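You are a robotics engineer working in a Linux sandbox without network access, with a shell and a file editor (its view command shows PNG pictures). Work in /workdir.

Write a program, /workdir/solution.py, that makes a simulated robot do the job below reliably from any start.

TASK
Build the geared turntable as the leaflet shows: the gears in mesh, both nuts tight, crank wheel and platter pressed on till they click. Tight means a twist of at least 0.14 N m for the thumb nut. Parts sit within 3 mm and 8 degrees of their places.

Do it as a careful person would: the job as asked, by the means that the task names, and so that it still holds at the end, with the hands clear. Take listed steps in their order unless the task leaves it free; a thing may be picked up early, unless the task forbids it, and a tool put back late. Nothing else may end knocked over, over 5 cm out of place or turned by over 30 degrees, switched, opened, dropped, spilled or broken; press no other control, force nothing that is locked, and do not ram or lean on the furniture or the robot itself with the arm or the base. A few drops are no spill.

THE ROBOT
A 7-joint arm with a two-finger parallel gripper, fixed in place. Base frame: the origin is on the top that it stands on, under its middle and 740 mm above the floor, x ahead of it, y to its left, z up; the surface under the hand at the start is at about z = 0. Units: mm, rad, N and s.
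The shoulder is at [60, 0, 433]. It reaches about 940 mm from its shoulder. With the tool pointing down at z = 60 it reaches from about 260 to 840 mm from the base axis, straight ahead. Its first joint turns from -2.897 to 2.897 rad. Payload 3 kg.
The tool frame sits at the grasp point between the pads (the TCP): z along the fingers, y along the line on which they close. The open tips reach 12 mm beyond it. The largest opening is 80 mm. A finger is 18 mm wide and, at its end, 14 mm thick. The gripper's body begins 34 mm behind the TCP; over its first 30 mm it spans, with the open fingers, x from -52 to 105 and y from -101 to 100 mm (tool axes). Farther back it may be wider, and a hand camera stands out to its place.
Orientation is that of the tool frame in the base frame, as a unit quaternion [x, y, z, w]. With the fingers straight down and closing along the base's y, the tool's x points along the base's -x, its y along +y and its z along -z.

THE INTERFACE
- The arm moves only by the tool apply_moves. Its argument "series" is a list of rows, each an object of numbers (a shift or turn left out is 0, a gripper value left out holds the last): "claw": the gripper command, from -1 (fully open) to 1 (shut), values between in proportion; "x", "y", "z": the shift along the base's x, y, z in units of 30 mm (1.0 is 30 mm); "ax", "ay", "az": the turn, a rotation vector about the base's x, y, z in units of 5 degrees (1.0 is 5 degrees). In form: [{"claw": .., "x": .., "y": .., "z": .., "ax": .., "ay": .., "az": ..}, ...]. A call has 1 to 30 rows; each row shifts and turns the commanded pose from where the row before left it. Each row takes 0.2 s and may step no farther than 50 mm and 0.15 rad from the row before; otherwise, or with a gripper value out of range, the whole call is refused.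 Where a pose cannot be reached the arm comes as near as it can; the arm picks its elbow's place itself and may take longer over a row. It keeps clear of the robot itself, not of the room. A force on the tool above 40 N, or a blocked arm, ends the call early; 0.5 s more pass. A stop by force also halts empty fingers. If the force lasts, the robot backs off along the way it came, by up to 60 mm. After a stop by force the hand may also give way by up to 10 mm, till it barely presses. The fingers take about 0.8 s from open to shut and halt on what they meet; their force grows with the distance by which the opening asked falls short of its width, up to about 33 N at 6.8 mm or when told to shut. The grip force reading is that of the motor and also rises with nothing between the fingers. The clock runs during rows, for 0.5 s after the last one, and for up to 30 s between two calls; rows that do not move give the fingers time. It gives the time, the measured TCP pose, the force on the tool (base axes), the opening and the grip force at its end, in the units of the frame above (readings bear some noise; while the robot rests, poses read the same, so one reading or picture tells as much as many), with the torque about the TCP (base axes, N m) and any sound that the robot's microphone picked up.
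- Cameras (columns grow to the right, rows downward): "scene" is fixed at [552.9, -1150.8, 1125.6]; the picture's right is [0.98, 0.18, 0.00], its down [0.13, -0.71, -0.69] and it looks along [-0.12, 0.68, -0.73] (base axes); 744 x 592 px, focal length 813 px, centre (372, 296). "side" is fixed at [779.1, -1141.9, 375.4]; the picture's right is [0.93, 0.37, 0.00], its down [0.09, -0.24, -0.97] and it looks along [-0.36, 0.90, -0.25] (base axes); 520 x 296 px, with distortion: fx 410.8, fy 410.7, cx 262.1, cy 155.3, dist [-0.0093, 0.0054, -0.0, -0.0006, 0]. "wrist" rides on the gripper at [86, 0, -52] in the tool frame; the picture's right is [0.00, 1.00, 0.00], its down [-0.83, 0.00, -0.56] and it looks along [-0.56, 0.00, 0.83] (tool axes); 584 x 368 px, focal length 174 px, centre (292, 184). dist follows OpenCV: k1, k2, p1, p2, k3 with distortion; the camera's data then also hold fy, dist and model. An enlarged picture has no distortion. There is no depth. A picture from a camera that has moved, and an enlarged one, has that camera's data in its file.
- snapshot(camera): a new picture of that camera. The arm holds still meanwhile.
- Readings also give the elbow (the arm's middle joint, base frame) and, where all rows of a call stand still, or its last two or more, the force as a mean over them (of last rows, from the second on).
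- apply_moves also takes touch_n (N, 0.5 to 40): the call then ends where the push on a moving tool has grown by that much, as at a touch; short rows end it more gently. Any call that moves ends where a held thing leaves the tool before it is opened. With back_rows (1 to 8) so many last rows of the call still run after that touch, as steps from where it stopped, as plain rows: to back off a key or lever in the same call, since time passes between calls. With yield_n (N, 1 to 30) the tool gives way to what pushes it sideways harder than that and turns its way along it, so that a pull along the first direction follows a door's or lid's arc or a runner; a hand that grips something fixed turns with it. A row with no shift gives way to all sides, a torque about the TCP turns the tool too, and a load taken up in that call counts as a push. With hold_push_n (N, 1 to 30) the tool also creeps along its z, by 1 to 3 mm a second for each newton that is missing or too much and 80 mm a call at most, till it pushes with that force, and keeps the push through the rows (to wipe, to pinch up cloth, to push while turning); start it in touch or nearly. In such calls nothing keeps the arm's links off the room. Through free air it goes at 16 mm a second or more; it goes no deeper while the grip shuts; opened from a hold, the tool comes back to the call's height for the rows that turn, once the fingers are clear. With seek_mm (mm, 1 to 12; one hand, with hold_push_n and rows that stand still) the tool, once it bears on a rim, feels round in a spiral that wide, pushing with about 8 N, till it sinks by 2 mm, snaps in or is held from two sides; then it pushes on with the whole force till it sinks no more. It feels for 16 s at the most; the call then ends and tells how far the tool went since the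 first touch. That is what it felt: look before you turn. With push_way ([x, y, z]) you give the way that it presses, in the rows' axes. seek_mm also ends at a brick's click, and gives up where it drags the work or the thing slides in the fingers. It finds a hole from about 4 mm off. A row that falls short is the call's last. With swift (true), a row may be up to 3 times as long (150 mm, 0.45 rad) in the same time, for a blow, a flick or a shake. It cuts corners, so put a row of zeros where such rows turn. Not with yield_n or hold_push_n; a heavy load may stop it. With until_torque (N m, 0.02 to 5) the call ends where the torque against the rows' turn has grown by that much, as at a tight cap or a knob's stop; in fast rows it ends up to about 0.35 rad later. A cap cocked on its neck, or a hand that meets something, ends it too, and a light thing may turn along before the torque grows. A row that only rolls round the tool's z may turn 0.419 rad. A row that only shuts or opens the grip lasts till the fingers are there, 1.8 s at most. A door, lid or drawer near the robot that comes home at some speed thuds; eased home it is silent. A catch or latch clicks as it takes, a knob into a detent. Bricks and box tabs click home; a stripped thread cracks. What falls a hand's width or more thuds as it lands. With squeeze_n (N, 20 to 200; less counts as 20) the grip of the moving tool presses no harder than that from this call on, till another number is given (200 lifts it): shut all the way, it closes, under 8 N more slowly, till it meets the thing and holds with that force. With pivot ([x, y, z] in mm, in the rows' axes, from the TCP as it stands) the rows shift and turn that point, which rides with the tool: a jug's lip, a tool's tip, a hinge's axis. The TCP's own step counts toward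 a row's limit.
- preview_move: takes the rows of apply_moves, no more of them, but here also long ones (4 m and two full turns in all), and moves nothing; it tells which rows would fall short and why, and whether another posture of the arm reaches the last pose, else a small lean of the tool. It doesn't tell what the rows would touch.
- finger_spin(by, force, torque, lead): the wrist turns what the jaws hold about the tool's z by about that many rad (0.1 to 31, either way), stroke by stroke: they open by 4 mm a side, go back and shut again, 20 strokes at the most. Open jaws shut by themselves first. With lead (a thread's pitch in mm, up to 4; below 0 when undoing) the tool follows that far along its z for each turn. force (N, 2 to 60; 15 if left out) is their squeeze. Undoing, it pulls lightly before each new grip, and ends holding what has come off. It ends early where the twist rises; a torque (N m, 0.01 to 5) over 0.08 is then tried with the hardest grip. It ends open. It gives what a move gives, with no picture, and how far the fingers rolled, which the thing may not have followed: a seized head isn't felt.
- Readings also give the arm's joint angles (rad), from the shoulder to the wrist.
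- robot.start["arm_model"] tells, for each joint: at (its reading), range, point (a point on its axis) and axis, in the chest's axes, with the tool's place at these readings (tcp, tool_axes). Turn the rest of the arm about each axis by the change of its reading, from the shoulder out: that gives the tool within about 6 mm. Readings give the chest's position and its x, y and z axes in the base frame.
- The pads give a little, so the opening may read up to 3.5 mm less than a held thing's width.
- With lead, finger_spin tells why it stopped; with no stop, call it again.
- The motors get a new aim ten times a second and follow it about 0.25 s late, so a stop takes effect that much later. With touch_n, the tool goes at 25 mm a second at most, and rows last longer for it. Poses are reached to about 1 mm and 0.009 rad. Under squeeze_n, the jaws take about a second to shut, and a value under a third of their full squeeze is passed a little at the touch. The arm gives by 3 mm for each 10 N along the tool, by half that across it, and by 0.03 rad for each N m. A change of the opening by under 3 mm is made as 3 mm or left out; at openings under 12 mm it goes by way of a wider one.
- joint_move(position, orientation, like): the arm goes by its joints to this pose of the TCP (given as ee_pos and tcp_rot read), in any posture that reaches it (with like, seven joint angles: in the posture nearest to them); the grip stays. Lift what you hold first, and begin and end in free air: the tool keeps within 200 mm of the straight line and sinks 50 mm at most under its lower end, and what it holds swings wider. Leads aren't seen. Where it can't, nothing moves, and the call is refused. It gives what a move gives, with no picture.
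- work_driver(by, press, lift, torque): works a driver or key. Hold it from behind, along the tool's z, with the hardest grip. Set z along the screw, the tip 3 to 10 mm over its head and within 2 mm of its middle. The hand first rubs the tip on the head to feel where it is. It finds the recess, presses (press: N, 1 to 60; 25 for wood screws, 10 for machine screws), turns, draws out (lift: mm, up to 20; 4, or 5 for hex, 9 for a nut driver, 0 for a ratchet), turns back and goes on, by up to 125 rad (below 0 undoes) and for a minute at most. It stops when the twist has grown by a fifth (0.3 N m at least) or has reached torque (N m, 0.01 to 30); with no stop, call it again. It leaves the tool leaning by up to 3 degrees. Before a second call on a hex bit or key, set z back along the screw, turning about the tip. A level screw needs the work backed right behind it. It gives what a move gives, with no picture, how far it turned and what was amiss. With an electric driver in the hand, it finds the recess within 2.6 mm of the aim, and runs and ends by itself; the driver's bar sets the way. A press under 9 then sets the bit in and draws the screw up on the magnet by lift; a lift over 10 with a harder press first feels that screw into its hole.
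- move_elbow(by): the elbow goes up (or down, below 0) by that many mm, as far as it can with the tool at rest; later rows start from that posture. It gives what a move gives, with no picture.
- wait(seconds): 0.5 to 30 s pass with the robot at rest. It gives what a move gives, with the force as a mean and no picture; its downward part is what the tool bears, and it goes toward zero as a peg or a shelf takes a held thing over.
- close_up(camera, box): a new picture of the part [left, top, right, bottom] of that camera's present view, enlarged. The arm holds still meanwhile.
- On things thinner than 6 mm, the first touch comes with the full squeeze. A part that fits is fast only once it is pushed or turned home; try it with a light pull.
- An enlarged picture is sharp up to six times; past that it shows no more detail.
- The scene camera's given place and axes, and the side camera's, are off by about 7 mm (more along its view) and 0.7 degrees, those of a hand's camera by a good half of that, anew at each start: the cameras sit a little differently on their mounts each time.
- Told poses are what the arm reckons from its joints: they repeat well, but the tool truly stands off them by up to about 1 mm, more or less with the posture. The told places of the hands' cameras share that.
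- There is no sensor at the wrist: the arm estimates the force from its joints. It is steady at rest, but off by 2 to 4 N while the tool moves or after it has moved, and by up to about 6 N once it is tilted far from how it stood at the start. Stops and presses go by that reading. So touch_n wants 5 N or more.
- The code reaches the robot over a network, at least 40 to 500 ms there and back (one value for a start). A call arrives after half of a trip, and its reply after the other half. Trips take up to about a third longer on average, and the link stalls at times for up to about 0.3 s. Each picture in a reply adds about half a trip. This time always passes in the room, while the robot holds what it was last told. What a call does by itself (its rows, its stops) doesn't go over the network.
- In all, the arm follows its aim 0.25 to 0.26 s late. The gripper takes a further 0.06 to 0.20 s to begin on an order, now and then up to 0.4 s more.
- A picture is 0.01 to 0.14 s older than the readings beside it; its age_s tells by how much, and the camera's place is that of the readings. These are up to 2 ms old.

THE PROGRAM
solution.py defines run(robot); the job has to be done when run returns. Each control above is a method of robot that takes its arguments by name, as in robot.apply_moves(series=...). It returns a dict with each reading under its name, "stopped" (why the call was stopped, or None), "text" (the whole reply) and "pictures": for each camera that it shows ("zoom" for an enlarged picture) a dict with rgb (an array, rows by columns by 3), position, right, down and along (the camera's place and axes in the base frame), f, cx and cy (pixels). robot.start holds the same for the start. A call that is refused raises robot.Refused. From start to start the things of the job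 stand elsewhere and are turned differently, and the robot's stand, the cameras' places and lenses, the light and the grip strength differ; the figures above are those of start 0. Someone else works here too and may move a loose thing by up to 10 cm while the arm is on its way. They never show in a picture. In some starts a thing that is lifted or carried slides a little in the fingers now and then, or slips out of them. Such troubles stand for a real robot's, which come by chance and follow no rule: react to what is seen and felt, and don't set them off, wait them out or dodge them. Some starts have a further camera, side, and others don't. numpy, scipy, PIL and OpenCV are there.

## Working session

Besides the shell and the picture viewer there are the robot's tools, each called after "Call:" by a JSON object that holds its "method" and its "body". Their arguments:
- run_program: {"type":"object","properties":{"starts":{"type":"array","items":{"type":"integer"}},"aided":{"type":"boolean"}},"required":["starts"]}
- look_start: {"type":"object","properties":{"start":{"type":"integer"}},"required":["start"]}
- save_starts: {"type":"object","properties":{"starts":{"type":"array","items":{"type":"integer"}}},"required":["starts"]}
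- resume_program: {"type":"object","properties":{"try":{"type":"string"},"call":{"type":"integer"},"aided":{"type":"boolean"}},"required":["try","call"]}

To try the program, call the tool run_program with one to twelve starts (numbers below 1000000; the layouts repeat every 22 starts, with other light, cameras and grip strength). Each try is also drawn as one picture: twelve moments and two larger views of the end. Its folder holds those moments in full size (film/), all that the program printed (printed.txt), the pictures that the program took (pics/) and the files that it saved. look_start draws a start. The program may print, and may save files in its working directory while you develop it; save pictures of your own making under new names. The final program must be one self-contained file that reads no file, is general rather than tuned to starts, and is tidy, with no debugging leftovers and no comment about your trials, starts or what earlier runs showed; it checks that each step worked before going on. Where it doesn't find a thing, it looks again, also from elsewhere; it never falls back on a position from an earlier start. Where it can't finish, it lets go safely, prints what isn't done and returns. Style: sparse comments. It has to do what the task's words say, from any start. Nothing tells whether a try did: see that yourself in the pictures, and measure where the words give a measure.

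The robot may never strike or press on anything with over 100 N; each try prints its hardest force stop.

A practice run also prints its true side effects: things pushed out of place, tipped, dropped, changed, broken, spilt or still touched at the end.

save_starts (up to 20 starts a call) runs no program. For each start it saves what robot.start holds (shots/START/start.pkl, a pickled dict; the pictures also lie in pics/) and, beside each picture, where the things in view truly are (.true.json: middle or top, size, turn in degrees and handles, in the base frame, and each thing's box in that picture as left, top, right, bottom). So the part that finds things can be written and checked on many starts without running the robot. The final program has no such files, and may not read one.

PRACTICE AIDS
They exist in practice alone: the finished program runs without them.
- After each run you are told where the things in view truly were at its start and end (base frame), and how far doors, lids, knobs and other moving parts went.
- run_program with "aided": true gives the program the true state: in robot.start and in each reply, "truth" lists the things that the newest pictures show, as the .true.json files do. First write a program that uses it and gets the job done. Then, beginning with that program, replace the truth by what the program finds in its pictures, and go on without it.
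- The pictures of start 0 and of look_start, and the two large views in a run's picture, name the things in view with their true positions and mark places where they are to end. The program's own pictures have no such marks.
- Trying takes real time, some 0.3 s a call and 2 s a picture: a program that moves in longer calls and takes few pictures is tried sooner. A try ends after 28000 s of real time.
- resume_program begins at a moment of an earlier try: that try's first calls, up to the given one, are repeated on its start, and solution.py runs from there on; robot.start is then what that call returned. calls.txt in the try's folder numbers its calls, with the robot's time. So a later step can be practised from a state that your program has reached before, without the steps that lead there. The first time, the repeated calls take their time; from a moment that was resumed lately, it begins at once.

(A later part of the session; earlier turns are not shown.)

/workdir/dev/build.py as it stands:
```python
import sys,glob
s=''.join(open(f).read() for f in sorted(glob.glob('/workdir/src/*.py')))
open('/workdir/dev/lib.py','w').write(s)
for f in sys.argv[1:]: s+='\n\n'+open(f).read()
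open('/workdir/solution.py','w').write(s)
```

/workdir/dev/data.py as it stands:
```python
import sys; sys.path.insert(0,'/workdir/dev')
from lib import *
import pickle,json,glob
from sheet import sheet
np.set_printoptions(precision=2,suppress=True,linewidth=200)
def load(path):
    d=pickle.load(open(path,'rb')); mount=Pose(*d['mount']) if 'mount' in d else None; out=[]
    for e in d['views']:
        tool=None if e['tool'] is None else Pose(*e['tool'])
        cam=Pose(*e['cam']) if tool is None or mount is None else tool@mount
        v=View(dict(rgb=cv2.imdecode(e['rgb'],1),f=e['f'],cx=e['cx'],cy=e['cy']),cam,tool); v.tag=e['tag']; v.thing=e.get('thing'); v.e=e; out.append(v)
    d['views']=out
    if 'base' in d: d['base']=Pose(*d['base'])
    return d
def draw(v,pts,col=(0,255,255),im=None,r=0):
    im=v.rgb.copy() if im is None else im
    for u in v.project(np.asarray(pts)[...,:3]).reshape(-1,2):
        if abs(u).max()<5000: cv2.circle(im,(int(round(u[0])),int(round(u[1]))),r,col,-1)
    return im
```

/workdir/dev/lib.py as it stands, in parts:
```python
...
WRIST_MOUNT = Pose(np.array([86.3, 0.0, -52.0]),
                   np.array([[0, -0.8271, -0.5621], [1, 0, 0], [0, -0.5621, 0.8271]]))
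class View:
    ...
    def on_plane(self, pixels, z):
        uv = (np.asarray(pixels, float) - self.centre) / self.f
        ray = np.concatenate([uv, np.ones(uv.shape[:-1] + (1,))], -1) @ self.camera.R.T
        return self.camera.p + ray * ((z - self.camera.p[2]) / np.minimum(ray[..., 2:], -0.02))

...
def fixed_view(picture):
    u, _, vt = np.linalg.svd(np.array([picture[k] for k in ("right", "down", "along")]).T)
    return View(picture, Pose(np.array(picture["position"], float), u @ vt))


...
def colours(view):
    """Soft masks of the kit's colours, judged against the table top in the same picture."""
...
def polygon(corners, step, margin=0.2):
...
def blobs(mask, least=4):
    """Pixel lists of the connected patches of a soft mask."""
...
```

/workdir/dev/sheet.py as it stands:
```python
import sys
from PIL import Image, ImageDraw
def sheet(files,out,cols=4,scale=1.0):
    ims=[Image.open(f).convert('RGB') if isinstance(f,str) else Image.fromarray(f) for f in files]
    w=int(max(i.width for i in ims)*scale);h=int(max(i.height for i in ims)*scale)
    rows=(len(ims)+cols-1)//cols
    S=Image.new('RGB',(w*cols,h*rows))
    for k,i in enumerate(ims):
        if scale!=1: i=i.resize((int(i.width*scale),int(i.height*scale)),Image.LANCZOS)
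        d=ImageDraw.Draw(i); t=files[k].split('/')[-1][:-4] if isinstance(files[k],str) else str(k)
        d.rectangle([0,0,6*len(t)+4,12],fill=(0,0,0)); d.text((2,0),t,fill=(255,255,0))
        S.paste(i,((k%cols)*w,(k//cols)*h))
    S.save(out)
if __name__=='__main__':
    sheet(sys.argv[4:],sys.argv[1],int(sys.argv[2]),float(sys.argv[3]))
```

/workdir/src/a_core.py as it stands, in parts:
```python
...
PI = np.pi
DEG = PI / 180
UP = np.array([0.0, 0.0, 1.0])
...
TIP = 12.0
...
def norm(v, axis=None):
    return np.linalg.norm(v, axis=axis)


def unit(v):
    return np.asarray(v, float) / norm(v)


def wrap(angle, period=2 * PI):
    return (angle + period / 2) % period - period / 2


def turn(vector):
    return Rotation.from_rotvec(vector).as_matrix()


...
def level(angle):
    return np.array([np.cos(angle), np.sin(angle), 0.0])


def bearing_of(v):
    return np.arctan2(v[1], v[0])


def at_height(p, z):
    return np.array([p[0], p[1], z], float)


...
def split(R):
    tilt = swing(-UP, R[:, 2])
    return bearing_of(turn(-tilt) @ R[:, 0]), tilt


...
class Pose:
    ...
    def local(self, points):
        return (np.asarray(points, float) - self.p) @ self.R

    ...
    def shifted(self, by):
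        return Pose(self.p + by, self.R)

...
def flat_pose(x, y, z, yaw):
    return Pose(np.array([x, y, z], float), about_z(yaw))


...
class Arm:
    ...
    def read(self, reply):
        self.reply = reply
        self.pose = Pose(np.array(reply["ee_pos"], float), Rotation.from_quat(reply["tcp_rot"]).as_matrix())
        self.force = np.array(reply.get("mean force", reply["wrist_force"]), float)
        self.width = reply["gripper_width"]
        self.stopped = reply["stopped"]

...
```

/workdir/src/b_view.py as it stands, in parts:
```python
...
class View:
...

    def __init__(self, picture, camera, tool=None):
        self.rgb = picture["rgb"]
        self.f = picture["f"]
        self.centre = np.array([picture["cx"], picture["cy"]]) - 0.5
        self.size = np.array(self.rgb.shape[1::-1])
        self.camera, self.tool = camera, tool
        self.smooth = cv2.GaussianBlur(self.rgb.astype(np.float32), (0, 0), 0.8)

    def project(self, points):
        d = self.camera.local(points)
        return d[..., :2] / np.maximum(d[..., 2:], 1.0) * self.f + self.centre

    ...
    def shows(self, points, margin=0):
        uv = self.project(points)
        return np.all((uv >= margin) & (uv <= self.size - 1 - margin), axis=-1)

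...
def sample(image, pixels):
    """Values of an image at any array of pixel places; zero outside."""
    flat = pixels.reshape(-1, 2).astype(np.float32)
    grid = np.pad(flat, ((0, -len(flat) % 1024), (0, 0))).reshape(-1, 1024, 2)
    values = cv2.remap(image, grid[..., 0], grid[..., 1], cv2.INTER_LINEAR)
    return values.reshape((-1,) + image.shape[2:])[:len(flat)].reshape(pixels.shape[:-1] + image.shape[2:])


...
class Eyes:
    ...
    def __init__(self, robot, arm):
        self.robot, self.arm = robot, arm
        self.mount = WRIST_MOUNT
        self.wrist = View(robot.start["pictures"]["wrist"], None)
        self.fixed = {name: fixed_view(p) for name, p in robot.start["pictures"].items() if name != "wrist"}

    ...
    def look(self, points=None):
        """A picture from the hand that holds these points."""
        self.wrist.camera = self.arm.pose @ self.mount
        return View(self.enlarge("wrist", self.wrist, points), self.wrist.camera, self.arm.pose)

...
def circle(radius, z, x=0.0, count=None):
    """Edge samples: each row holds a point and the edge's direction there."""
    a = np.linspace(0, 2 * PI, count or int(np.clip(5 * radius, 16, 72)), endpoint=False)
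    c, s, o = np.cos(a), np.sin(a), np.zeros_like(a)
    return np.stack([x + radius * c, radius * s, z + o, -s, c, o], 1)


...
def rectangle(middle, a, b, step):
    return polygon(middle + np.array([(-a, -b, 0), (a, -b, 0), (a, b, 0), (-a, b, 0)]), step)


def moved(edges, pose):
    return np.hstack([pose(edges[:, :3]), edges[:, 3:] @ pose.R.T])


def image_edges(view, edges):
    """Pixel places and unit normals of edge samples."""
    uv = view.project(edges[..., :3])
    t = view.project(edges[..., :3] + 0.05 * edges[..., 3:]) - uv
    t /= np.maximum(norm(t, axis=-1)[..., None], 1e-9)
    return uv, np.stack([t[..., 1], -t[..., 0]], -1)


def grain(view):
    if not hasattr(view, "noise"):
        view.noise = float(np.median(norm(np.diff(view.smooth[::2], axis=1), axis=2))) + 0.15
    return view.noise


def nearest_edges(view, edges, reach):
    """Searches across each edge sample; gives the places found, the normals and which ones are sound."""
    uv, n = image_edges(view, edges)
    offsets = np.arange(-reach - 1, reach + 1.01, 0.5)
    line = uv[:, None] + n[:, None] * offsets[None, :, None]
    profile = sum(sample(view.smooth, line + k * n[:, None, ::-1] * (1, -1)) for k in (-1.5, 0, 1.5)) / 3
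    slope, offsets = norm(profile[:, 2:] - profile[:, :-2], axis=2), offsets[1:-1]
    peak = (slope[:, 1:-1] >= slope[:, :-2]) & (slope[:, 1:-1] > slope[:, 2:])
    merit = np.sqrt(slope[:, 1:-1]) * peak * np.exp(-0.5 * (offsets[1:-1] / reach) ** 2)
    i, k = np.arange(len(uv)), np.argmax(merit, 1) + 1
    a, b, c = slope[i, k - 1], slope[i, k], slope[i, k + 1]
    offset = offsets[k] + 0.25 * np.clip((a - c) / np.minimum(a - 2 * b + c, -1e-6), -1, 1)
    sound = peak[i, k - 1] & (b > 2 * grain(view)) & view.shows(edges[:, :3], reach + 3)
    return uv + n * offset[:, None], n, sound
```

View /workdir/pics/a.png

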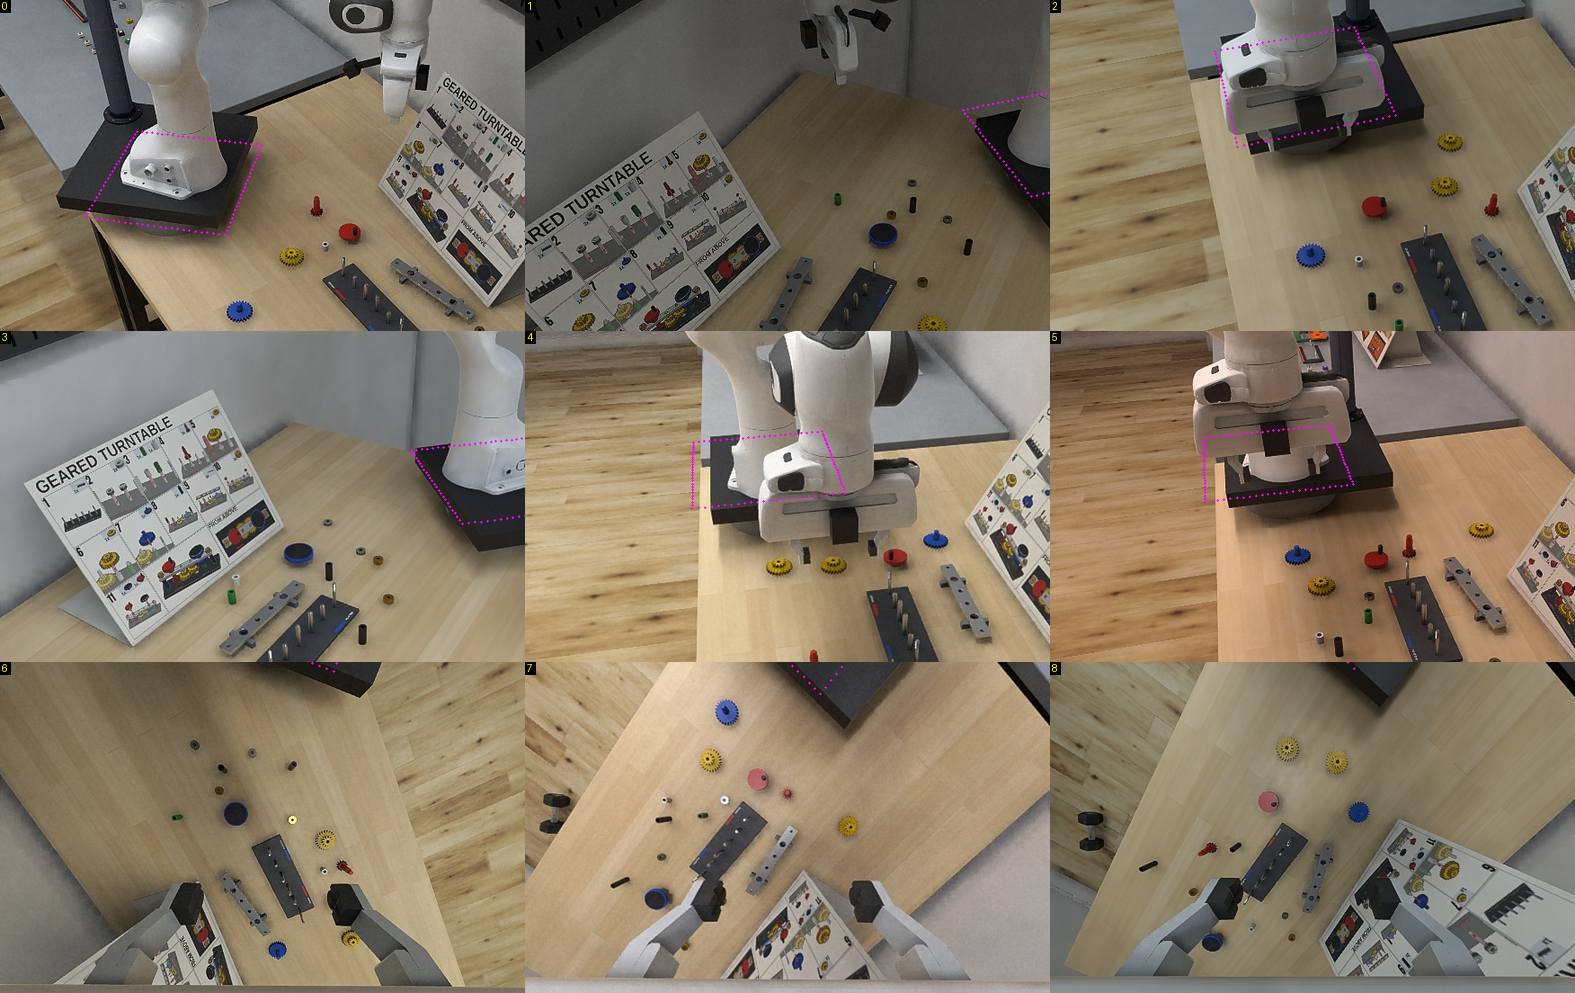

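```bash
cd /workdir && cat > dev/t4.py <<'E'
from data import *
ims=[]
c=np.array([(-220,-115,100),(140,-115,100),(140,225,100),(-220,225,100)],float)
def P(v):
    im=draw(v,polygon(c,8,0),(255,0,255),r=1); return draw(v,polygon(c-[0,0,25],8,0),(0,255,0),im,r=0)
for s in (0,5,8):
    st=pickle.load(open(f'shots/{s}/start.pkl','rb')); v=fixed_view(st['pictures']['scene']); im=P(v); ims.append(im[:368,:584] if s!=8 else im[:368,160:])
for s in (2,17,19):
    v=[v for v in load(f'runs/010_start{s}/data.pkl')['views'] if v.tag=='whole'][0 if s>2 else 1]
    ims.append(P(v)); print(v.camera.p)
    if s==17: print(v.on_plane([[358,73],[358,60]],100),v.on_plane([[358,73]],75))
sheet(ims,'pics/a.png',3,0.9)
E
python3 dev/t4.py
```

```text
[382.48 108.4  390.54]
[318.08 225.84 390.67]
[[159.14 219.4  100.  ]
 [146.12 206.82 100.  ]] [[145.47 218.85  75.  ]]
[330.44 204.73 386.54]
```

View /workdir/pics/a.png

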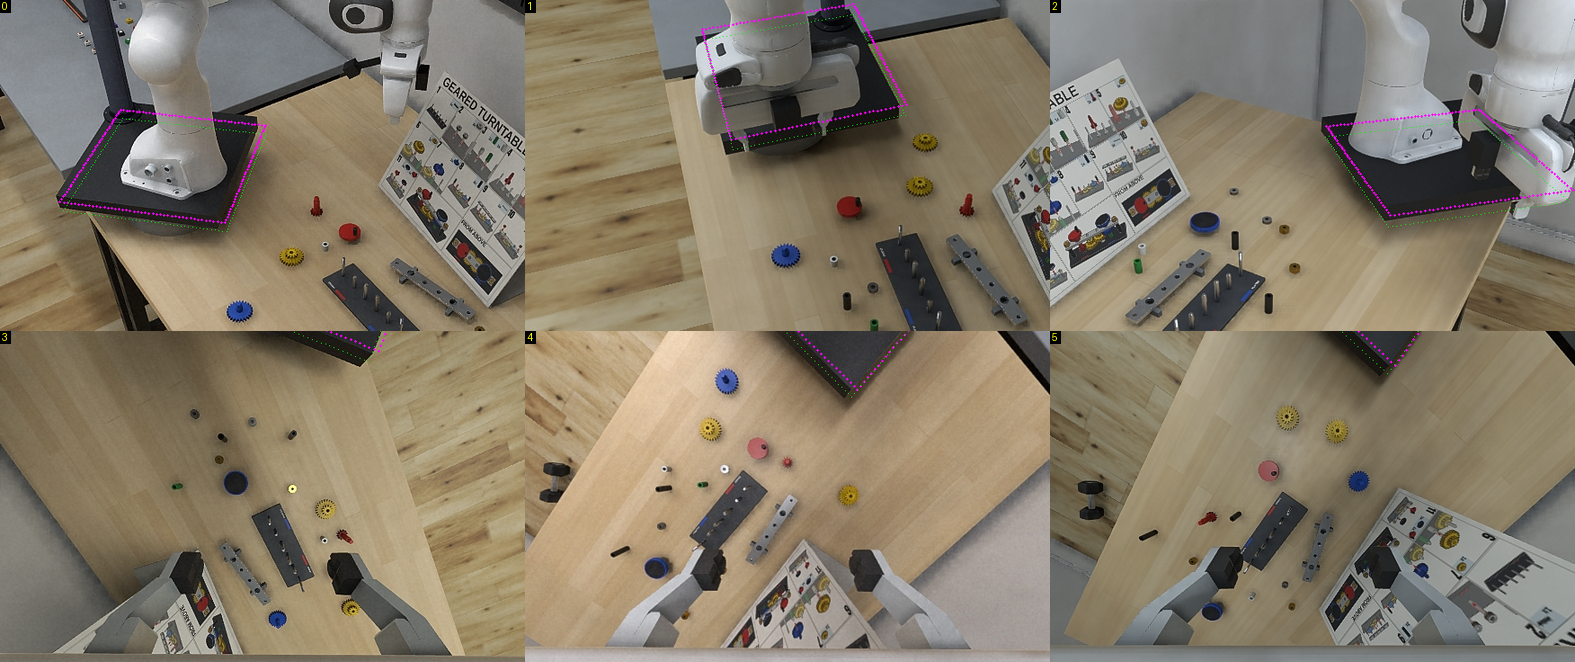

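```bash
cd /workdir && python3 - <<'E'
s=open('src/b_view.py').read()
s=s.replace("""        self.smooth = cv2.GaussianBlur(self.rgb.astype(np.float32), (0, 0), 0.8)
""","""        self.smooth = cv2.GaussianBlur(self.rgb.astype(np.float32), (0, 0), 0.8)
        self.tone = 20 * np.sqrt(self.smooth + 6)
""")
i=s.index("def grain(view)")
s=s[:i]+'''def grain(view):
    if not hasattr(view, "noise"):
        view.noise = float(np.median(norm(np.diff(view.tone[::2], axis=1), axis=2))) + 0.15
    return view.noise


def nearest_edges(view, edges, reach):
    """Searches across each edge sample; gives the places found, the normals and which ones are sound."""
    uv, n = image_edges(view, edges)
    offsets = np.arange(-reach - 1, reach + 1.01, 0.5)
    line = uv[:, None] + n[:, None] * offsets[None, :, None]
    profile = sum(sample(view.tone, line + k * n[:, None, ::-1] * (1, -1)) for k in (-1.5, 0, 1.5)) / 3
    slope, offsets = norm(profile[:, 2:] - profile[:, :-2], axis=2), offsets[1:-1]
    peak = (slope[:, 1:-1] >= slope[:, :-2]) & (slope[:, 1:-1] > slope[:, 2:])
    merit = np.sqrt(slope[:, 1:-1]) * peak * np.exp(-0.5 * (offsets[1:-1] / reach) ** 2)
    i, k = np.arange(len(uv)), np.argmax(merit, 1) + 1
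    a, b, c = slope[i, k - 1], slope[i, k], slope[i, k + 1]
    offset = offsets[k] + 0.25 * np.clip((a - c) / np.minimum(a - 2 * b + c, -1e-6), -1, 1)
    sound = peak[i, k - 1] & (b > 2 * grain(view)) & view.shows(edges[:, :3], reach + 3)
    return uv + n * offset[:, None], n, sound


def ridges(view, blur):
    """Thin edges as a field of doubled angles, about 1 long on an edge and spread by blur pixels."""
    if not hasattr(view, "thin"):
        gx, gy = (cv2.Sobel(view.tone, cv2.CV_32F, *d, scale=0.125) for d in ((1, 0), (0, 1)))
        a, b = (cv2.GaussianBlur(v.sum(2), (0, 0), 0.7) for v in (gx * gx - gy * gy, 2 * gx * gy))
        power, angle = np.hypot(a, b), np.arctan2(b, a) / 2
        grid, step = np.dstack(np.meshgrid(*map(np.arange, view.size))), np.dstack([np.cos(angle), np.sin(angle)])
        crest = (power >= sample(power, grid + step)) & (power > sample(power, grid - step))
        view.thin = np.dstack([a, b]) * (crest / (power + (2 * grain(view)) ** 2))[..., None]
    return cv2.GaussianBlur(view.thin.astype(np.float32), (0, 0), blur) * 2.5 * blur


def agreement(view, field, edges, shifts=np.zeros((1, 3))):
    """For each shift, how well the edge samples lie on edges of the picture (0 to about 1)."""
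    nx, ny = image_edges(view, edges)[1].T
    found = sample(field, view.project(edges[None, :, :3] + shifts[:, None]))
    return np.clip(found[..., 0] * (nx * nx - ny * ny) + found[..., 1] * 2 * nx * ny, -0.3, 1).mean(1)
'''
open('src/b_view.py','w').write(s)
E
cat > src/c_parts.py <<'E'


# ---------------------------------------------------------------- parts

@dataclass(eq=False)
class Kind:
    """Solids are upright cylinders (x, radius, low, high); walls are those whose sides show as edges."""
    name: str
    colour: str
    solids: list
    edges: np.ndarray
    walls: list
    period: float = 0.0
    grip_z: float = 0.0
    grip_width: float = 0.0
    grip_turn: float = 0.0
    grip_period: float = 0.0

    def __post_init__(self):
        self.height = max(high for _, _, _, high in self.solids)
        self.radius = max(abs(x) + r for x, r, _, _ in self.solids)
        self.hull = np.vstack([circle(r, z, x, 16)[:, :3] for x, r, *zs in self.solids for z in zs])


def teeth(count, z, phase=0.0):
    tip, root = count + 2.0, count - 2.4
    flanks = [(count - 1.4, 1.45, -0.05), (count + 0.8, 1.0, -0.4)] if count > 12 else [(10.7, 1.2, 0.1), (13.0, 0.9, -0.42)]
    tooth = [(r, s * half, z, *unit([1, s * slant, 0])) for r, half, slant in flanks for s in (-1, 1)]
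    tooth = np.vstack([tooth, [tip, 0, z, 0, 1, 0], circle(root, z, count=2 * count)[1]])
    return np.vstack([moved(tooth, flat_pose(0, 0, 0, phase + 2 * PI * k / count)) for k in range(count)])


def hexagon(top):
    def corners(radius, z):
        return np.array([at_height(radius * level(a), z) for a in (np.arange(6) + 0.5) * PI / 3])
    return polygon(corners(4.6, top), 1.5, 0.25)


def tube(name, colour, radius, bore, height, grip_z):
    body = [(0, radius, 0, height)]
    return Kind(name, colour, body, np.vstack([circle(radius, height), circle(bore, height)]), body, 0, grip_z, 2 * radius)


BEARING = tube("thrust bearing", "neutral", 9.5, 4.2, 7, 13.3)
SHORT_SPACER = tube("short spacer", "neutral", 7, 4.2, 16, 18)
LONG_SPACER = tube("long spacer", "green", 7, 4.2, 25, 23.5)
PILLAR = tube("pillar", "neutral", 7, 3.3, 35, 30)
NUT = tube("thumb nut", "gold", 9.7, 3.3, 11, 13.5)
DRIVE_GEAR = Kind("drive gear", "red", [(0, 14, 0, 8), (0, 7, 8, 36), (0, 5.3, 36, 47)],
                  np.vstack([teeth(12, 8), hexagon(47)]), [(0, 7, 8, 36)], 60 * DEG, 32, 14)
DOUBLE_GEAR = Kind("double gear", "gold", [(0, 26, 0, 8), (0, 14, 8, 17)],
                   np.vstack([teeth(24, 8), teeth(12, 17, 22.5 * DEG), circle(4.2, 17)]), [],
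                   30 * DEG, 21.5, 27.2, 7.5 * DEG, 30 * DEG)
PLATTER_GEAR = Kind("platter gear", "blue", [(0, 26, 0, 8), (0, 7, 8, 18), (0, 5.3, 18, 29)],
                    np.vstack([teeth(24, 8), hexagon(29)]), [(0, 7, 8, 18)], 60 * DEG, 21.5, 14)
CRANK = Kind("crank wheel", "red", [(0, 10, 0, 12), (0, 23.6, 12, 20), (16, 4.5, 20, 39)],
             circle(23.5, 20), [(16, 4.5, 20, 38)], 2 * PI, 22, 48, 0, 60 * DEG)
PLATTER = Kind("platter", "blue", [(0, 10, 0, 12), (0, 28.6, 12, 19.4), (0, 26, 19, 20)],
               np.vstack([circle(28.5, 19.4), circle(26, 20)]), [], 0, 22, 58)
BRIDGE_HOLES = [(s * x, r) for x, r in ((18.25, 4.5), (54.75, 7.6), (92.75, 3.5)) for s in (-1, 1)]
BRIDGE = Kind("bridge", "neutral", [(x, 13, 0, 6) for x in np.linspace(-90, 90, 19)],
              np.vstack([rectangle(6 * UP, 103, 13, 6)] + [circle(r, 6, x, 16) for x, r in BRIDGE_HOLES]), [],
              PI, 7, 26, 0, PI)
SMALL_KINDS = [BEARING, SHORT_SPACER, LONG_SPACER, PILLAR, NUT, DRIVE_GEAR, DOUBLE_GEAR, PLATTER_GEAR, CRANK, PLATTER]


@dataclass(eq=False)
class Thing:
    kind: Kind
    pose: Pose
    merit: float = 0.0

    @property
    def middle(self):
        return self.pose(UP * self.kind.height / 2)

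    def distance(self, points):
        """How far each point is outside the thing; below zero inside."""
        p, solids = self.pose.local(points)[..., None, :], np.array(self.kind.solids, float)
        sideways = np.hypot(p[..., 0] - solids[:, 0], p[..., 1]) - solids[:, 1]
        return np.maximum(sideways, np.maximum(solids[:, 2] - p[..., 2], p[..., 2] - solids[:, 3])).min(-1)


def in_hand_shape(points, width):
    """Which points (tool axes) lie within the fingers or the gripper's body."""
    x, y, z = abs(points[..., 0]), abs(points[..., 1]) - width / 2, points[..., 2]
    back = np.clip((TIP - z) / 46, 0, 1)
    return ((x < 10 + 5 * back) & (y > -0.5) & (y < 15 + 20 * back) & (z < TIP + 0.5)) | ((z < -33) & (x < 40))


def outline(view, thing, others=()):
    """The thing's edge samples, in its own axes, that the camera can see."""
    eye, rows = thing.pose.local(view.camera.p), [thing.kind.edges]
    for x, radius, low, high in thing.kind.walls:
        way, span = eye[:2] - (x, 0), np.arange(low + 1.5, high - 1, 1.5)
        if norm(way) > 1.5 * radius:
            for side in (-1, 1):
                foot = radius * level(bearing_of(way) + side * np.arccos(radius / norm(way))) + (x, 0, 0)
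                rows.append(np.array([np.r_[at_height(foot, z), UP] for z in span]).reshape(-1, 6))
            rows.append(circle(radius, low, x)[::2])
    edges = np.vstack(rows)
    points = thing.pose(edges[:, :3])
    ways = view.camera.p - points
    rays = points[:, None] + (ways / norm(ways, axis=1)[:, None])[:, None] * np.geomspace(0.8, 110, 36)[:, None]
    hidden = np.any([(other.distance(rays) < (-0.2 if other is thing else 0.5)).any(1) for other in (thing, *others)], 0)
    if view.tool:
        hidden |= in_hand_shape(view.tool.local(rays), view.width).any(1)
    return edges[~hidden & view.shows(points, 4)]


def nudged(pose, change, frame):
    """The pose shifted and turned about its own origin, both along the axes of frame."""
    return Pose(pose.p + frame @ change[:3], turn(frame @ change[3:]) @ pose.R)


def grid_of(*axes):
    return np.array(list(itertools.product(*axes)), float)


def steps(half, step):
    return np.arange(-(half // step), half // step + 1) * step


def refine(views, thing, freedom, frame=np.eye(3), others=(), reaches=(1.2, 0.7, 0.4)):
    """Fits the pose to the edges nearby; freedom gives how far each of the six changes may be expected to go."""
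    freedom, x = np.array(freedom, float), np.zeros(6)
    for reach in reaches:
        now, found = Thing(thing.kind, nudged(thing.pose, x * freedom, frame)), []
        for view in views:
            edges, scale = outline(view, now, others), view.scale(now.middle)
            if len(edges) > 5:
                places, normals, sound = nearest_edges(view, moved(edges, now.pose), max(2.0, reach * scale))
                found.append((view, edges[sound, :3], places[sound], normals[sound] / (0.5 + 0.08 * scale)))

        def residuals(y):
            pose = nudged(thing.pose, y * freedom, frame)
            misses = np.concatenate([[0]] + [((view.project(pose(p)) - q) * n).sum(1) for view, p, q, n in found])
            return np.r_[np.sign(misses) * np.sqrt(np.log1p(misses ** 2)), y]
        x = least_squares(residuals, x, method="lm", max_nfev=120, ftol=1e-4).x
    fitted = Thing(thing.kind, nudged(thing.pose, x * freedom, frame))
    seen = [(view, moved(edges, fitted.pose)) for view in views for edges in [outline(view, fitted, others)] if len(edges)]
    total = sum(len(edges) * agreement(view, ridges(view, 1 + 0.08 * view.scale(fitted.middle)), edges)[0] for view, edges in seen)
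    fitted.merit = total / max(sum(len(edges) for _, edges in seen), 0.3 * len(thing.kind.edges))
    return fitted


def match(view, thing, shifts, turns, freedom, frame=np.eye(3), others=()):
    """Tries all shifts and turns on the picture's edges, then refines the best few."""
    field, trials = ridges(view, max(1.0, 0.45 * view.scale(thing.middle))), []
    shifts = shifts @ frame.T
    for twist in turns:
        turned = Thing(thing.kind, nudged(thing.pose, np.r_[0, 0, 0, twist], frame))
        edges = outline(view, turned, others)
        if len(edges) > 5:
            scores = agreement(view, field, moved(edges, turned.pose), shifts)
            for _ in range(2):
                best = np.argmax(scores)
                trials.append((scores[best], turned.pose.shifted(shifts[best])))
                scores[norm(shifts - shifts[best], axis=1) < 2] = -1
    trials.sort(key=lambda trial: -trial[0])
    fits = [refine([view], Thing(thing.kind, pose), freedom, frame, others)
            for score, pose in trials[:4] if score >= 0.8 * trials[0][0]]
    return max(fits, key=lambda fit: fit.merit, default=Thing(thing.kind, thing.pose))


def yaws_of(kind):
    """Turns about the axis that cover the part's symmetry."""
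    step = {CRANK: 4 * DEG, DRIVE_GEAR: 4 * DEG}.get(kind, 2.5 * DEG)
    return grid_of([0], [0], np.arange(0, max(kind.period, step / 2), step))


def match_standing(view, thing, spread=7.0):
    """The exact place of a part that stands on the table."""
    shifts = grid_of(steps(spread, 0.8), steps(spread, 0.8), [0])
    turns = grid_of([0], [0], steps(4 * DEG, 0.4 * DEG)) if thing.kind is BRIDGE else yaws_of(thing.kind)
    return match(view, thing, shifts, turns, [3, 3, 0.1, 0, 0, 0.1 * (thing.kind.period > 0)])
E
git mv 2>/dev/null; mv src/c_site.py src/d_site.py
python3 - <<'E'
s=open('/workdir/src/b_view.py').read()
s=s.replace("def __init__(self, picture, camera, tool=None):","def __init__(self, picture, camera, tool=None, width=80.0):").replace("self.camera, self.tool = camera, tool","self.camera, self.tool, self.width = camera, tool, width").replace("self.wrist.camera, self.arm.pose)","self.wrist.camera, self.arm.pose, self.arm.width)")
open('/workdir/src/b_view.py','w').write(s)
E
python3 dev/build.py
cat > dev/t5.py <<'E'
from data import *
import time
NAMES={'thrust bearing':BEARING,'short spacer':SHORT_SPACER,'long spacer':LONG_SPACER,'bridge pillar':PILLAR,'thumb nut':NUT,'drive gear':DRIVE_GEAR,'double gear':DOUBLE_GEAR,'platter gear':PLATTER_GEAR,'crank wheel':CRANK,'platter':PLATTER,'gear bridge':BRIDGE}
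if __name__=='__main__':
  ims=[]
  for s in (2,17,19):
    d=load(f'runs/010_start{s}/data.pkl')
    for v in d['views']:
        if v.tag!='near': continue
        t=v.thing;k=NAMES[t['name']];t0=time.time()
        g=Thing(k,flat_pose(t['centre'][0]+2,t['centre'][1]-3,t['foot_top_z'][0],t['yaw']*DEG+.03 if k is BRIDGE else 0))
        f=match_standing(v,g);dt=time.time()-t0
        alt=''
        if k in(BEARING,SHORT_SPACER,PILLAR): alt=[round(match_standing(v,Thing(o,g.pose)).merit,2) for o in(BEARING,SHORT_SPACER,PILLAR) if o is not k]
        print(s,f'{k.name:15s}',(f.pose.p[:2]-t['centre'][:2]).round(1),round(wrap(f.pose.yaw-t['yaw']*DEG,k.period)/DEG,1) if k.period else '',round(f.merit,2),round(dt,1),alt)
        if s==19 and k.name not in [i[0] for i in ims]: ims.append((k.name,draw(v,f.pose(outline(v,f)[:,:3]),r=1)))
  sheet([i[1] for i in ims],'pics/a.png',4,0.8)
E
python3 dev/t5.py
```

```text
2 thrust bearing  [-0.1  0.6]  0.78 0.1 [np.float64(0.21), np.float64(0.12)]
2 pillar          [-0.2  0. ]  0.9 0.0 [np.float64(0.22), np.float64(0.36)]
2 thrust bearing  [0.4 0.5]  0.8 0.0 [np.float64(0.23), np.float64(0.14)]
2 pillar          [-0.2  0.5]  0.87 0.0 [np.float64(0.16), np.float64(0.35)]
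2 short spacer    [-0.1  1. ]  0.83 0.0 [np.float64(0.21), np.float64(0.25)]
2 long spacer     [-0.1  0.8]  0.82 0.0 
2 drive gear      [0.2 1.2] -0.4 0.75 0.1 
2 double gear     [-0.1  1.2] -0.3 0.8 0.1 
2 double gear     [-0.1  1.2] -0.5 0.83 0.1 
2 platter gear    [0.5 0.4] -0.1 0.79 0.2 
2 bridge          [-0.1  1.4] 0.0 0.78 0.2 
2 thumb nut       [0.4 0.2]  0.74 0.0 
2 thumb nut       [0.5 1.1]  0.84 0.0 
2 crank wheel     [0.1 0.8] 3.1 0.79 0.3 
2 platter         [0.2 0.6]  0.89 0.0 
17 thrust bearing  [ 0.2 -0.5]  0.74 0.0 [np.float64(0.15), np.float64(0.11)]
17 pillar          [-0.8 -1.2]  0.87 0.0 [np.float64(0.2), np.float64(0.38)]
17 thrust bearing  [-0.1 -0.6]  0.74 0.0 [np.float64(0.2), np.float64(0.11)]
17 pillar          [-0.7 -0.3]  0.86 0.0 [np.float64(0.23), np.float64(0.35)]
17 short spacer    [-0.7 -1.5]  0.89 0.0 [np.float64(0.23), np.float64(0.28)]
17 long spacer     [-0.4 -0.3]  0.85 0.0 
17 drive gear      [-0.4 -0.3] -0.7 0.77 0.1 
17 double gear     [-0.7 -0.7] -0.0 0.79 0.1 
17 platter gear    [-0.6  0.4] -0.4 0.82 0.2 
17 bridge          [-0.8 -0.8] -0.8 0.77 0.2 
17 thumb nut       [-0.4 -1.6]  0.74 0.0 
17 thumb nut       [ 0.1 -0.7]  0.71 0.0 
17 crank wheel     [-0.6 -0.2] -3.1 0.73 0.3 
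17 platter         [-0.1 -1.5]  0.9 0.0 
19 thrust bearing  [0.3 0.3]  0.79 0.0 [np.float64(0.21), np.float64(0.11)]
19 pillar          [ 1.  -0.3]  0.88 0.0 [np.float64(0.2), np.float64(0.32)]
19 thrust bearing  [0.9 0.3]  0.8 0.0 [np.float64(0.2), np.float64(0.09)]
19 pillar          [1. 0.]  0.9 0.0 [np.float64(0.23), np.float64(0.4)]
19 short spacer    [1.1 0.1]  0.86 0.0 [np.float64(0.2), np.float64(0.32)]
19 long spacer     [0.4 0.3]  0.85 0.0 
19 drive gear      [-0.1  0. ] 0.0 0.77 0.1 
19 double gear     [0.1 0.1] -0.2 0.83 0.1 
19 double gear     [ 0.9 -0.2] -0.2 0.8 0.1 
19 platter gear    [1.  0.1] 0.2 0.83 0.2 
19 bridge          [0.6 0.6] -0.2 0.8 0.2 
19 thumb nut       [1.5 0.5]  0.79 0.0 
19 crank wheel     [1.3 0.1] -2.1 0.76 0.3 
19 platter         [ 1.4 -0.2]  0.85 0.0 
```

View /workdir/pics/a.png

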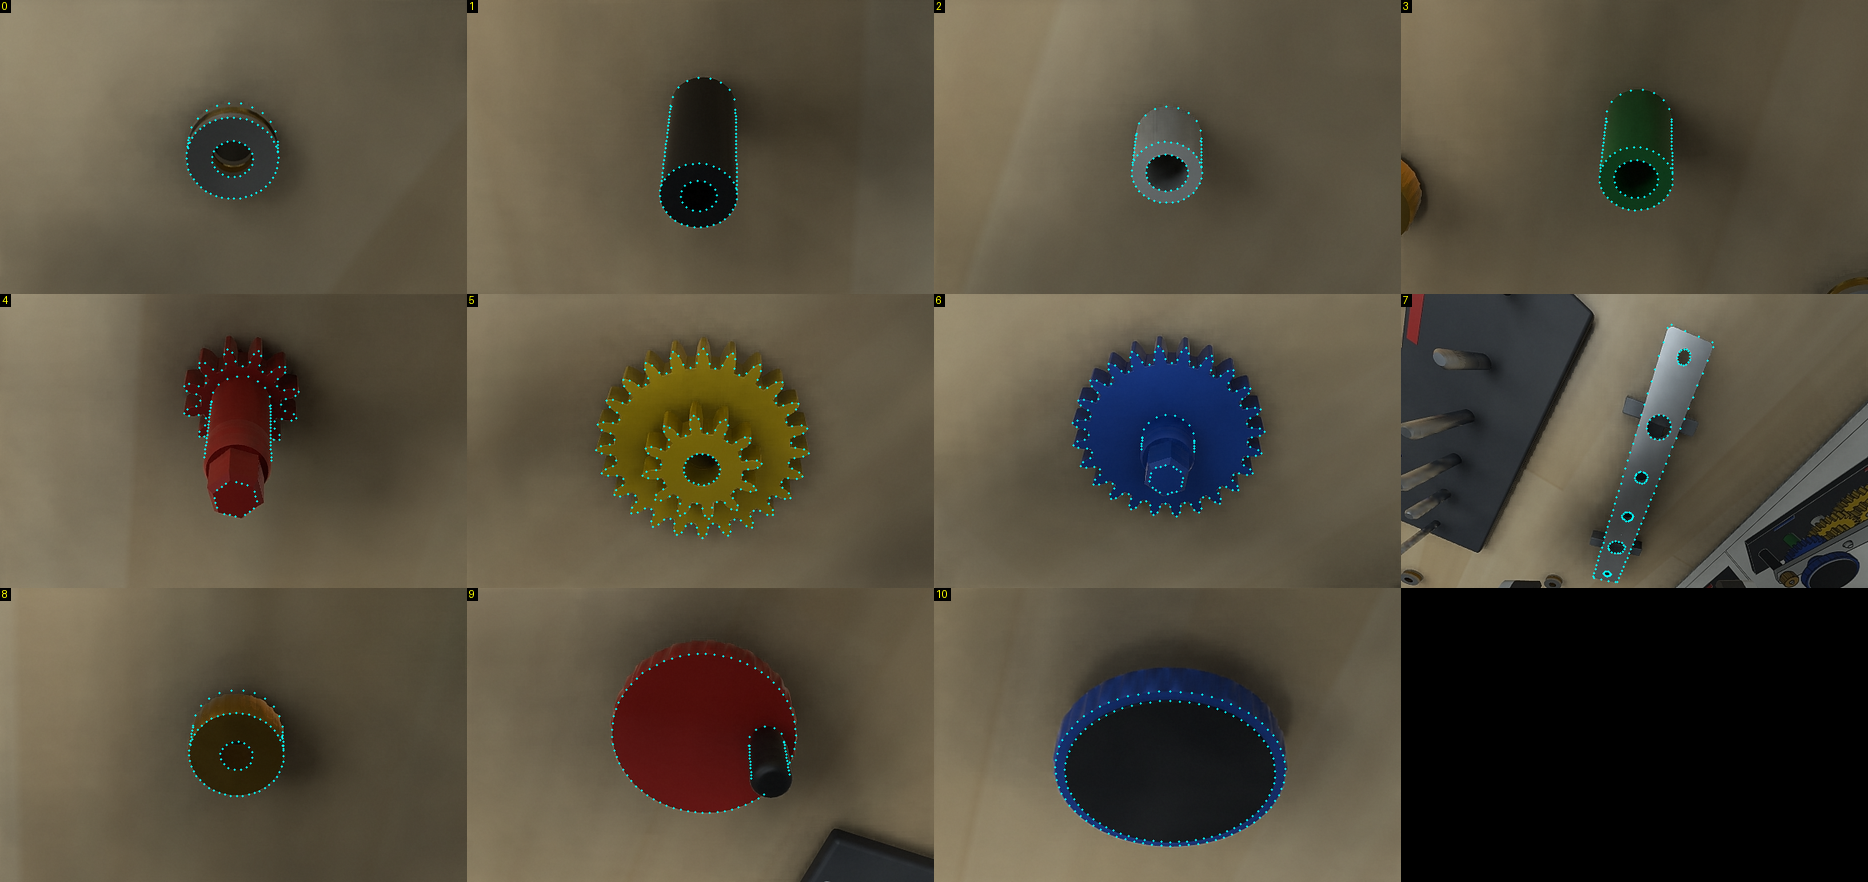

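```bash
cd /workdir && cat >> src/d_site.py <<'E'


BOARD_HALF, BOARD_RISE = 210.0, np.array([0.0, 0.454, 0.891])


def clear_of_hand(view, points):
    """Which points are in the picture and not behind the open fingers."""
    if view.tool is None:
        return view.shows(points)
    x, y, z = np.moveaxis(view.tool.local(points) - WRIST_MOUNT.p, -1, 0)
    return view.shows(points) & (z > 0) & ((x > -1.05 * z) | ((abs(y) < 0.5 * z) & (x > -2.5 * z)))


def find_leaflet(views, base):
    """The middle of the board's lower edge: a pale border with table beside and in front of it."""
    def border(inset):
        foot = [(x, 0, 0) + inset * (BOARD_RISE if inset > 0 else np.array([0, 1, 0])) for x in np.arange(-200, 201, 20)]
        return np.array(foot + [(s * (BOARD_HALF - inset), 0, 0) + h * BOARD_RISE for s in (-1, 1) for h in range(10, 100, 12)])

    def merits(trials):
        c, s = np.cos(trials[:, 2:]), np.sin(trials[:, 2:])
        inner, outer = (base(np.dstack([trials[:, :1] + c * x - s * y, trials[:, 1:2] + s * x + c * y, z + 0 * c]))
                        for x, y, z in (border(5).T, border(-6).T))
        total, count = 0, 20
        for view in views:
            seen, wood = clear_of_hand(view, inner) & clear_of_hand(view, outer), colours(view)["wood"]
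            step = sample(wood, view.project(outer)) - sample(wood, view.project(inner))
            total, count = total + (step * seen).sum(1), count + seen.sum(1)
        return total / count

    best = np.array([0, 230, 0])
    for trials in (grid_of(steps(260, 10), steps(90, 6), steps(24 * DEG, 2 * DEG)),
                   grid_of(steps(16, 2), steps(8, 1), steps(2 * DEG, 0.4 * DEG))):
        scores = merits(best + trials)
        best = best + trials[scores > scores.max() - 0.01].mean(0)
    return base @ flat_pose(best[0], best[1], 0, best[2]) if scores.max() > 0.35 else None


def extent(points, way):
    along = points @ np.array([way, np.cross(UP, way)]).T
    return (along.max(0) + along.min(0)) / 2, along.max(0) - along.min(0)


def colour_fits(kind, share):
    if kind.colour != "neutral":
        return share[kind.colour] > (0.12 if kind is PLATTER else 0.45) and (kind is PLATTER) == (kind.colour == "blue" and share["dark"] > 0.3)
    low, high = {PILLAR: (-9, -0.6), SHORT_SPACER: (-0.65, 9)}.get(kind, (-9, 9))
    return share["dark"] + share["grey"] > 0.55 and low < share["light"] < high


def sight(view, kind, pixels):
    """The pose in which the part's silhouette covers these pixels, and by how many mm it misses them."""
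    floor = 12.0 if kind is BRIDGE else 0.0
    plane = floor + kind.height / 2
    points = view.on_plane(pixels, plane)
    place, yaw = at_height(points.mean(0), floor), 0.0
    way = unit(at_height(place - view.camera.p + 0.01, 0))
    hull = kind.hull[:64] if kind is CRANK else kind.hull
    if kind is BRIDGE:
        way = np.linalg.svd(points - points.mean(0), full_matrices=False)[2][0]
        yaw = bearing_of(way)
    middle, size = extent(points, way)
    for _ in range(2):
        model_middle, model_size = extent(view.on_plane(view.project(flat_pose(*place, yaw)(hull)), plane), way)
        place = place + (middle - model_middle) @ np.array([way, np.cross(UP, way)])
    return flat_pose(*place, yaw), abs(size - model_size) * (0.6, 1)


def sightings(view):
    """Patches on the table that have the colour and the size of a part."""
    masks, found = colours(view), []
    layers = [masks[k] for k in ("red", "green", "blue", "gold")] + [masks["dark"] + masks["grey"], 1 - masks["wood"]]
    for pixels in (pixels for layer in layers for pixels in blobs(layer, 8)):
        place = view.on_plane(pixels.mean(0), 10)
        scale, span = view.scale(place), np.ptp(view.on_plane(pixels, 10), axis=0).max()
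        if not 9 < span < 230 or place[2] > 11 or pixels.min() < 1 or (pixels.max(0) > view.size - 2).any():
            continue
        rim = cv2.convexHull(pixels.astype(np.int32))[:, 0]
        inside = np.zeros(view.size[::-1], np.uint8)
        cv2.fillConvexPoly(inside, rim, 1)
        gap = cv2.distanceTransform(1 - inside, cv2.DIST_L2, 3)
        around = masks["wood"][(gap > 1 + 1.5 * scale) & (gap < 3 + 5 * scale)].mean()
        share = {k: mask[inside > 0].mean() for k, mask in masks.items()}
        for kind in SMALL_KINDS + [BRIDGE]:
            if around > 0.5 and colour_fits(kind, share):
                pose, miss = sight(view, kind, pixels)
                slack = 2.0 + 1.5 / scale + 0.07 * kind.radius + 8 * (kind is BRIDGE)
                merit = around * np.exp(-0.5 * (norm(miss) / slack) ** 2) * min(1, 0.6 + 0.3 * scale)
                if merit > 0.1 and clear_of_hand(view, pose.p):
                    found.append(Thing(kind, pose, merit))
    return merged(found, max)


def merged(things, combine):
    """One entry for each kind at each place, best first."""
    kept = []
    for thing in sorted(things, key=lambda t: -t.merit):
        twin = next((t for t in kept if t.kind is thing.kind and norm(t.middle - thing.middle) < 8 + min(t.kind.radius, 25)), None)
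        if twin:
            twin.merit = combine((twin.merit, thing.merit))
        else:
            kept.append(thing)
    return sorted(kept, key=lambda t: -t.merit)
E
python3 dev/build.py
cat > dev/t6.py <<'E'
from data import *
from t5 import NAMES
import time
for s in (2,17,19):
    d=load(f'runs/010_start{s}/data.pkl');base=d['base'];t0=time.time()
    L=find_leaflet([v for v in d['views'] if v.tag=='whole'],base)
    print(s,'leaflet',L and (L([0,96,0]),L.yaw/DEG),round(time.time()-t0,1))
    for tags in(('whole',),('cell',),('spot',),('scene',)):
        t0=time.time()
        S=merged([t for v in d['views'] if v.tag in tags for t in sightings(v)],sum)
        out=[]
        for t in d['truth']:
            if t['name'] not in NAMES: continue
            m=[x for x in S if x.kind is NAMES[t['name']] and norm(x.pose.p[:2]-t['centre'][:2])<(30 if tags[0]=='scene' else 12)]
            out.append(f"{t['name'][:2]+t['name'].split()[-1][:2]}:"+(f"{m[0].merit:.1f}/{norm(m[0].pose.p[:2]-t['centre'][:2]):.0f}" if m else '--'))
            S=[x for x in S if x not in m]
        print(' ',tags[0],round(time.time()-t0,1),' '.join(out),'| FALSE',[(x.kind.name[:6],base.local(x.pose.p)[:2].astype(int).tolist(),round(float(x.merit),1)) for x in S if abs(base.local(x.pose.p)[0])<480 and abs(base.local(x.pose.p)[1])<320])
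E
python3 dev/t6.py
```

```text
2 leaflet (array([858.68,  62.01,   0.21]), np.float64(-143.18673492962796)) 1.3
  whole 0.5 thbe:0.4/2 brpi:0.7/1 thbe:0.4/1 brpi:0.4/0 shsp:1.3/2 losp:1.3/1 drge:-- doge:0.8/1 doge:1.0/2 plge:1.4/1 gebr:1.4/3 thnu:1.3/1 thnu:0.7/1 crwh:0.4/1 plpl:1.4/1 | FALSE [('short ', [312, -60], 0.7), ('thrust', [-26, -102], 0.6), ('thrust', [312, 17], 0.4), ('drive ', [-125, -97], 0.4), ('pillar', [379, 46], 0.2), ('thrust', [247, -132], 0.2)]
  cell 0.5 thbe:1.4/1 brpi:2.7/1 thbe:2.3/1 brpi:2.0/1 shsp:1.8/2 losp:1.7/2 drge:-- doge:0.9/1 doge:1.5/1 plge:1.9/1 gebr:-- thnu:3.5/1 thnu:-- crwh:0.7/3 plpl:2.7/1 | FALSE [('short ', [313, -61], 2.0), ('thrust', [312, 17], 1.4), ('thrust', [247, -132], 0.7), ('thrust', [-24, -102], 0.6), ('pillar', [380, 47], 0.1)]
  spot 0.3 thbe:0.7/3 brpi:3.0/1 thbe:2.9/0 brpi:1.0/1 shsp:0.9/2 losp:1.0/1 drge:-- doge:-- doge:-- plge:-- gebr:-- thnu:1.9/1 thnu:0.1/5 crwh:-- plpl:-- | FALSE [('thrust', [312, 17], 1.0), ('short ', [313, -61], 1.0), ('thrust', [247, -132], 0.5), ('thrust', [-24, -102], 0.2)]
  scene 0.4 thbe:-- brpi:0.6/21 thbe:0.2/20 brpi:0.7/20 shsp:0.5/16 losp:0.5/23 drge:0.5/16 doge:0.7/15 doge:0.7/18 plge:0.8/16 gebr:0.4/22 thnu:0.3/21 thnu:0.6/19 crwh:0.8/14 plpl:0.6/21 | FALSE [('thrust', [-23, -115], 0.2)]
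17 leaflet (array([623.79, 488.24,  -0.16]), np.float64(5.5619918786873415)) 1.1
  whole 0.5 thbe:1.3/3 brpi:0.4/3 thbe:0.7/2 brpi:1.2/3 shsp:1.1/5 losp:1.1/1 drge:0.4/1 doge:1.0/2 doge:1.2/2 plge:0.7/3 gebr:1.0/4 thnu:0.7/3 thnu:1.0/2 crwh:0.7/1 plpl:0.6/3 | FALSE [('short ', [-84, -75], 0.9), ('thrust', [6, -184], 0.6), ('short ', [139, -108], 0.5), ('thrust', [45, -156], 0.4), ('short ', [-19, -92], 0.3), ('thrust', [264, -150], 0.2)]
  cell 0.6 thbe:2.5/2 brpi:0.9/3 thbe:2.7/2 brpi:1.5/1 shsp:0.6/5 losp:2.5/1 drge:0.3/1 doge:1.6/2 doge:2.3/2 plge:1.8/2 gebr:0.4/3 thnu:1.5/4 thnu:1.6/2 crwh:-- plpl:2.8/3 | FALSE [('short ', [-83, -76], 1.5), ('short ', [140, -108], 1.2), ('thrust', [6, -184], 0.3), ('thrust', [45, -156], 0.2), ('pillar', [-185, -31], 0.2), ('thrust', [-175, -20], 0.1), ('drive ', [-177, -57], 0.1)]
  spot 0.2 thbe:2.0/2 brpi:0.8/2 thbe:1.0/2 brpi:1.0/1 shsp:0.4/5 losp:2.0/2 drge:-- doge:-- doge:-- plge:-- gebr:-- thnu:0.9/4 thnu:0.9/2 crwh:-- plpl:-- | FALSE [('short ', [-84, -75], 0.6), ('short ', [139, -108], 0.3), ('thrust', [45, -156], 0.2)]
  scene 0.6 thbe:0.7/30 brpi:0.8/23 thbe:0.4/25 brpi:0.8/26 shsp:-- losp:0.7/28 drge:-- doge:0.7/29 doge:-- plge:-- gebr:0.4/30 thnu:0.7/27 thnu:0.6/30 crwh:-- plpl:0.6/25 | FALSE [('platte', [-258, -167], 0.7), ('double', [-263, 226], 0.6), ('crank ', [-194, -19], 0.6), ('drive ', [-218, 55], 0.5), ('thumb ', [-130, -119], 0.2)]
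19 leaflet (array([453.74, 549.09,   0.25]), np.float64(8.685216745080849)) 1.2
  whole 0.5 thbe:0.7/1 brpi:1.0/1 thbe:0.3/2 brpi:0.4/0 shsp:0.5/3 losp:1.0/1 drge:0.7/1 doge:0.4/1 doge:-- plge:1.4/1 gebr:0.9/2 thnu:0.9/2 thnu:1.0/2 crwh:0.7/1 plpl:1.3/1 | FALSE [('short ', [6, -98], 1.2), ('thrust', [6, -99], 0.6), ('thrust', [193, -260], 0.2), ('pillar', [108, 115], 0.1), ('thrust', [204, 65], 0.1), ('pillar', [-145, -76], 0.1), ('drive ', [-126, -99], 0.1), ('thrust', [-150, -78], 0.1)]
  cell 0.6 thbe:1.6/1 brpi:1.7/1 thbe:2.9/2 brpi:1.5/0 shsp:2.4/2 losp:2.6/1 drge:0.9/1 doge:2.1/1 doge:0.9/2 plge:2.6/1 gebr:0.5/2 thnu:1.6/2 thnu:2.4/3 crwh:-- plpl:1.8/2 | FALSE [('thrust', [204, 65], 1.0), ('short ', [7, -98], 0.9), ('thrust', [7, -98], 0.4), ('pillar', [-140, -77], 0.3), ('thrust', [-137, -79], 0.2)]
  spot 0.3 thbe:0.6/3 brpi:1.0/1 thbe:1.8/4 brpi:1.0/0 shsp:3.0/2 losp:3.0/1 drge:0.9/1 doge:-- doge:-- plge:-- gebr:-- thnu:1.9/2 thnu:1.8/3 crwh:-- plpl:-- | FALSE [('thrust', [204, 65], 1.0)]
  scene 0.5 thbe:0.4/14 brpi:0.8/7 thbe:0.6/11 brpi:0.5/13 shsp:0.7/12 losp:0.7/10 drge:0.6/10 doge:0.5/19 doge:0.6/16 plge:0.7/20 gebr:0.4/19 thnu:0.8/9 thnu:0.7/16 crwh:0.7/15 plpl:0.8/11 | FALSE [('short ', [218, -13], 0.5), ('thrust', [185, -251], 0.3), ('thrust', [209, 64], 0.3), ('thrust', [-106, -81], 0.3)]
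```

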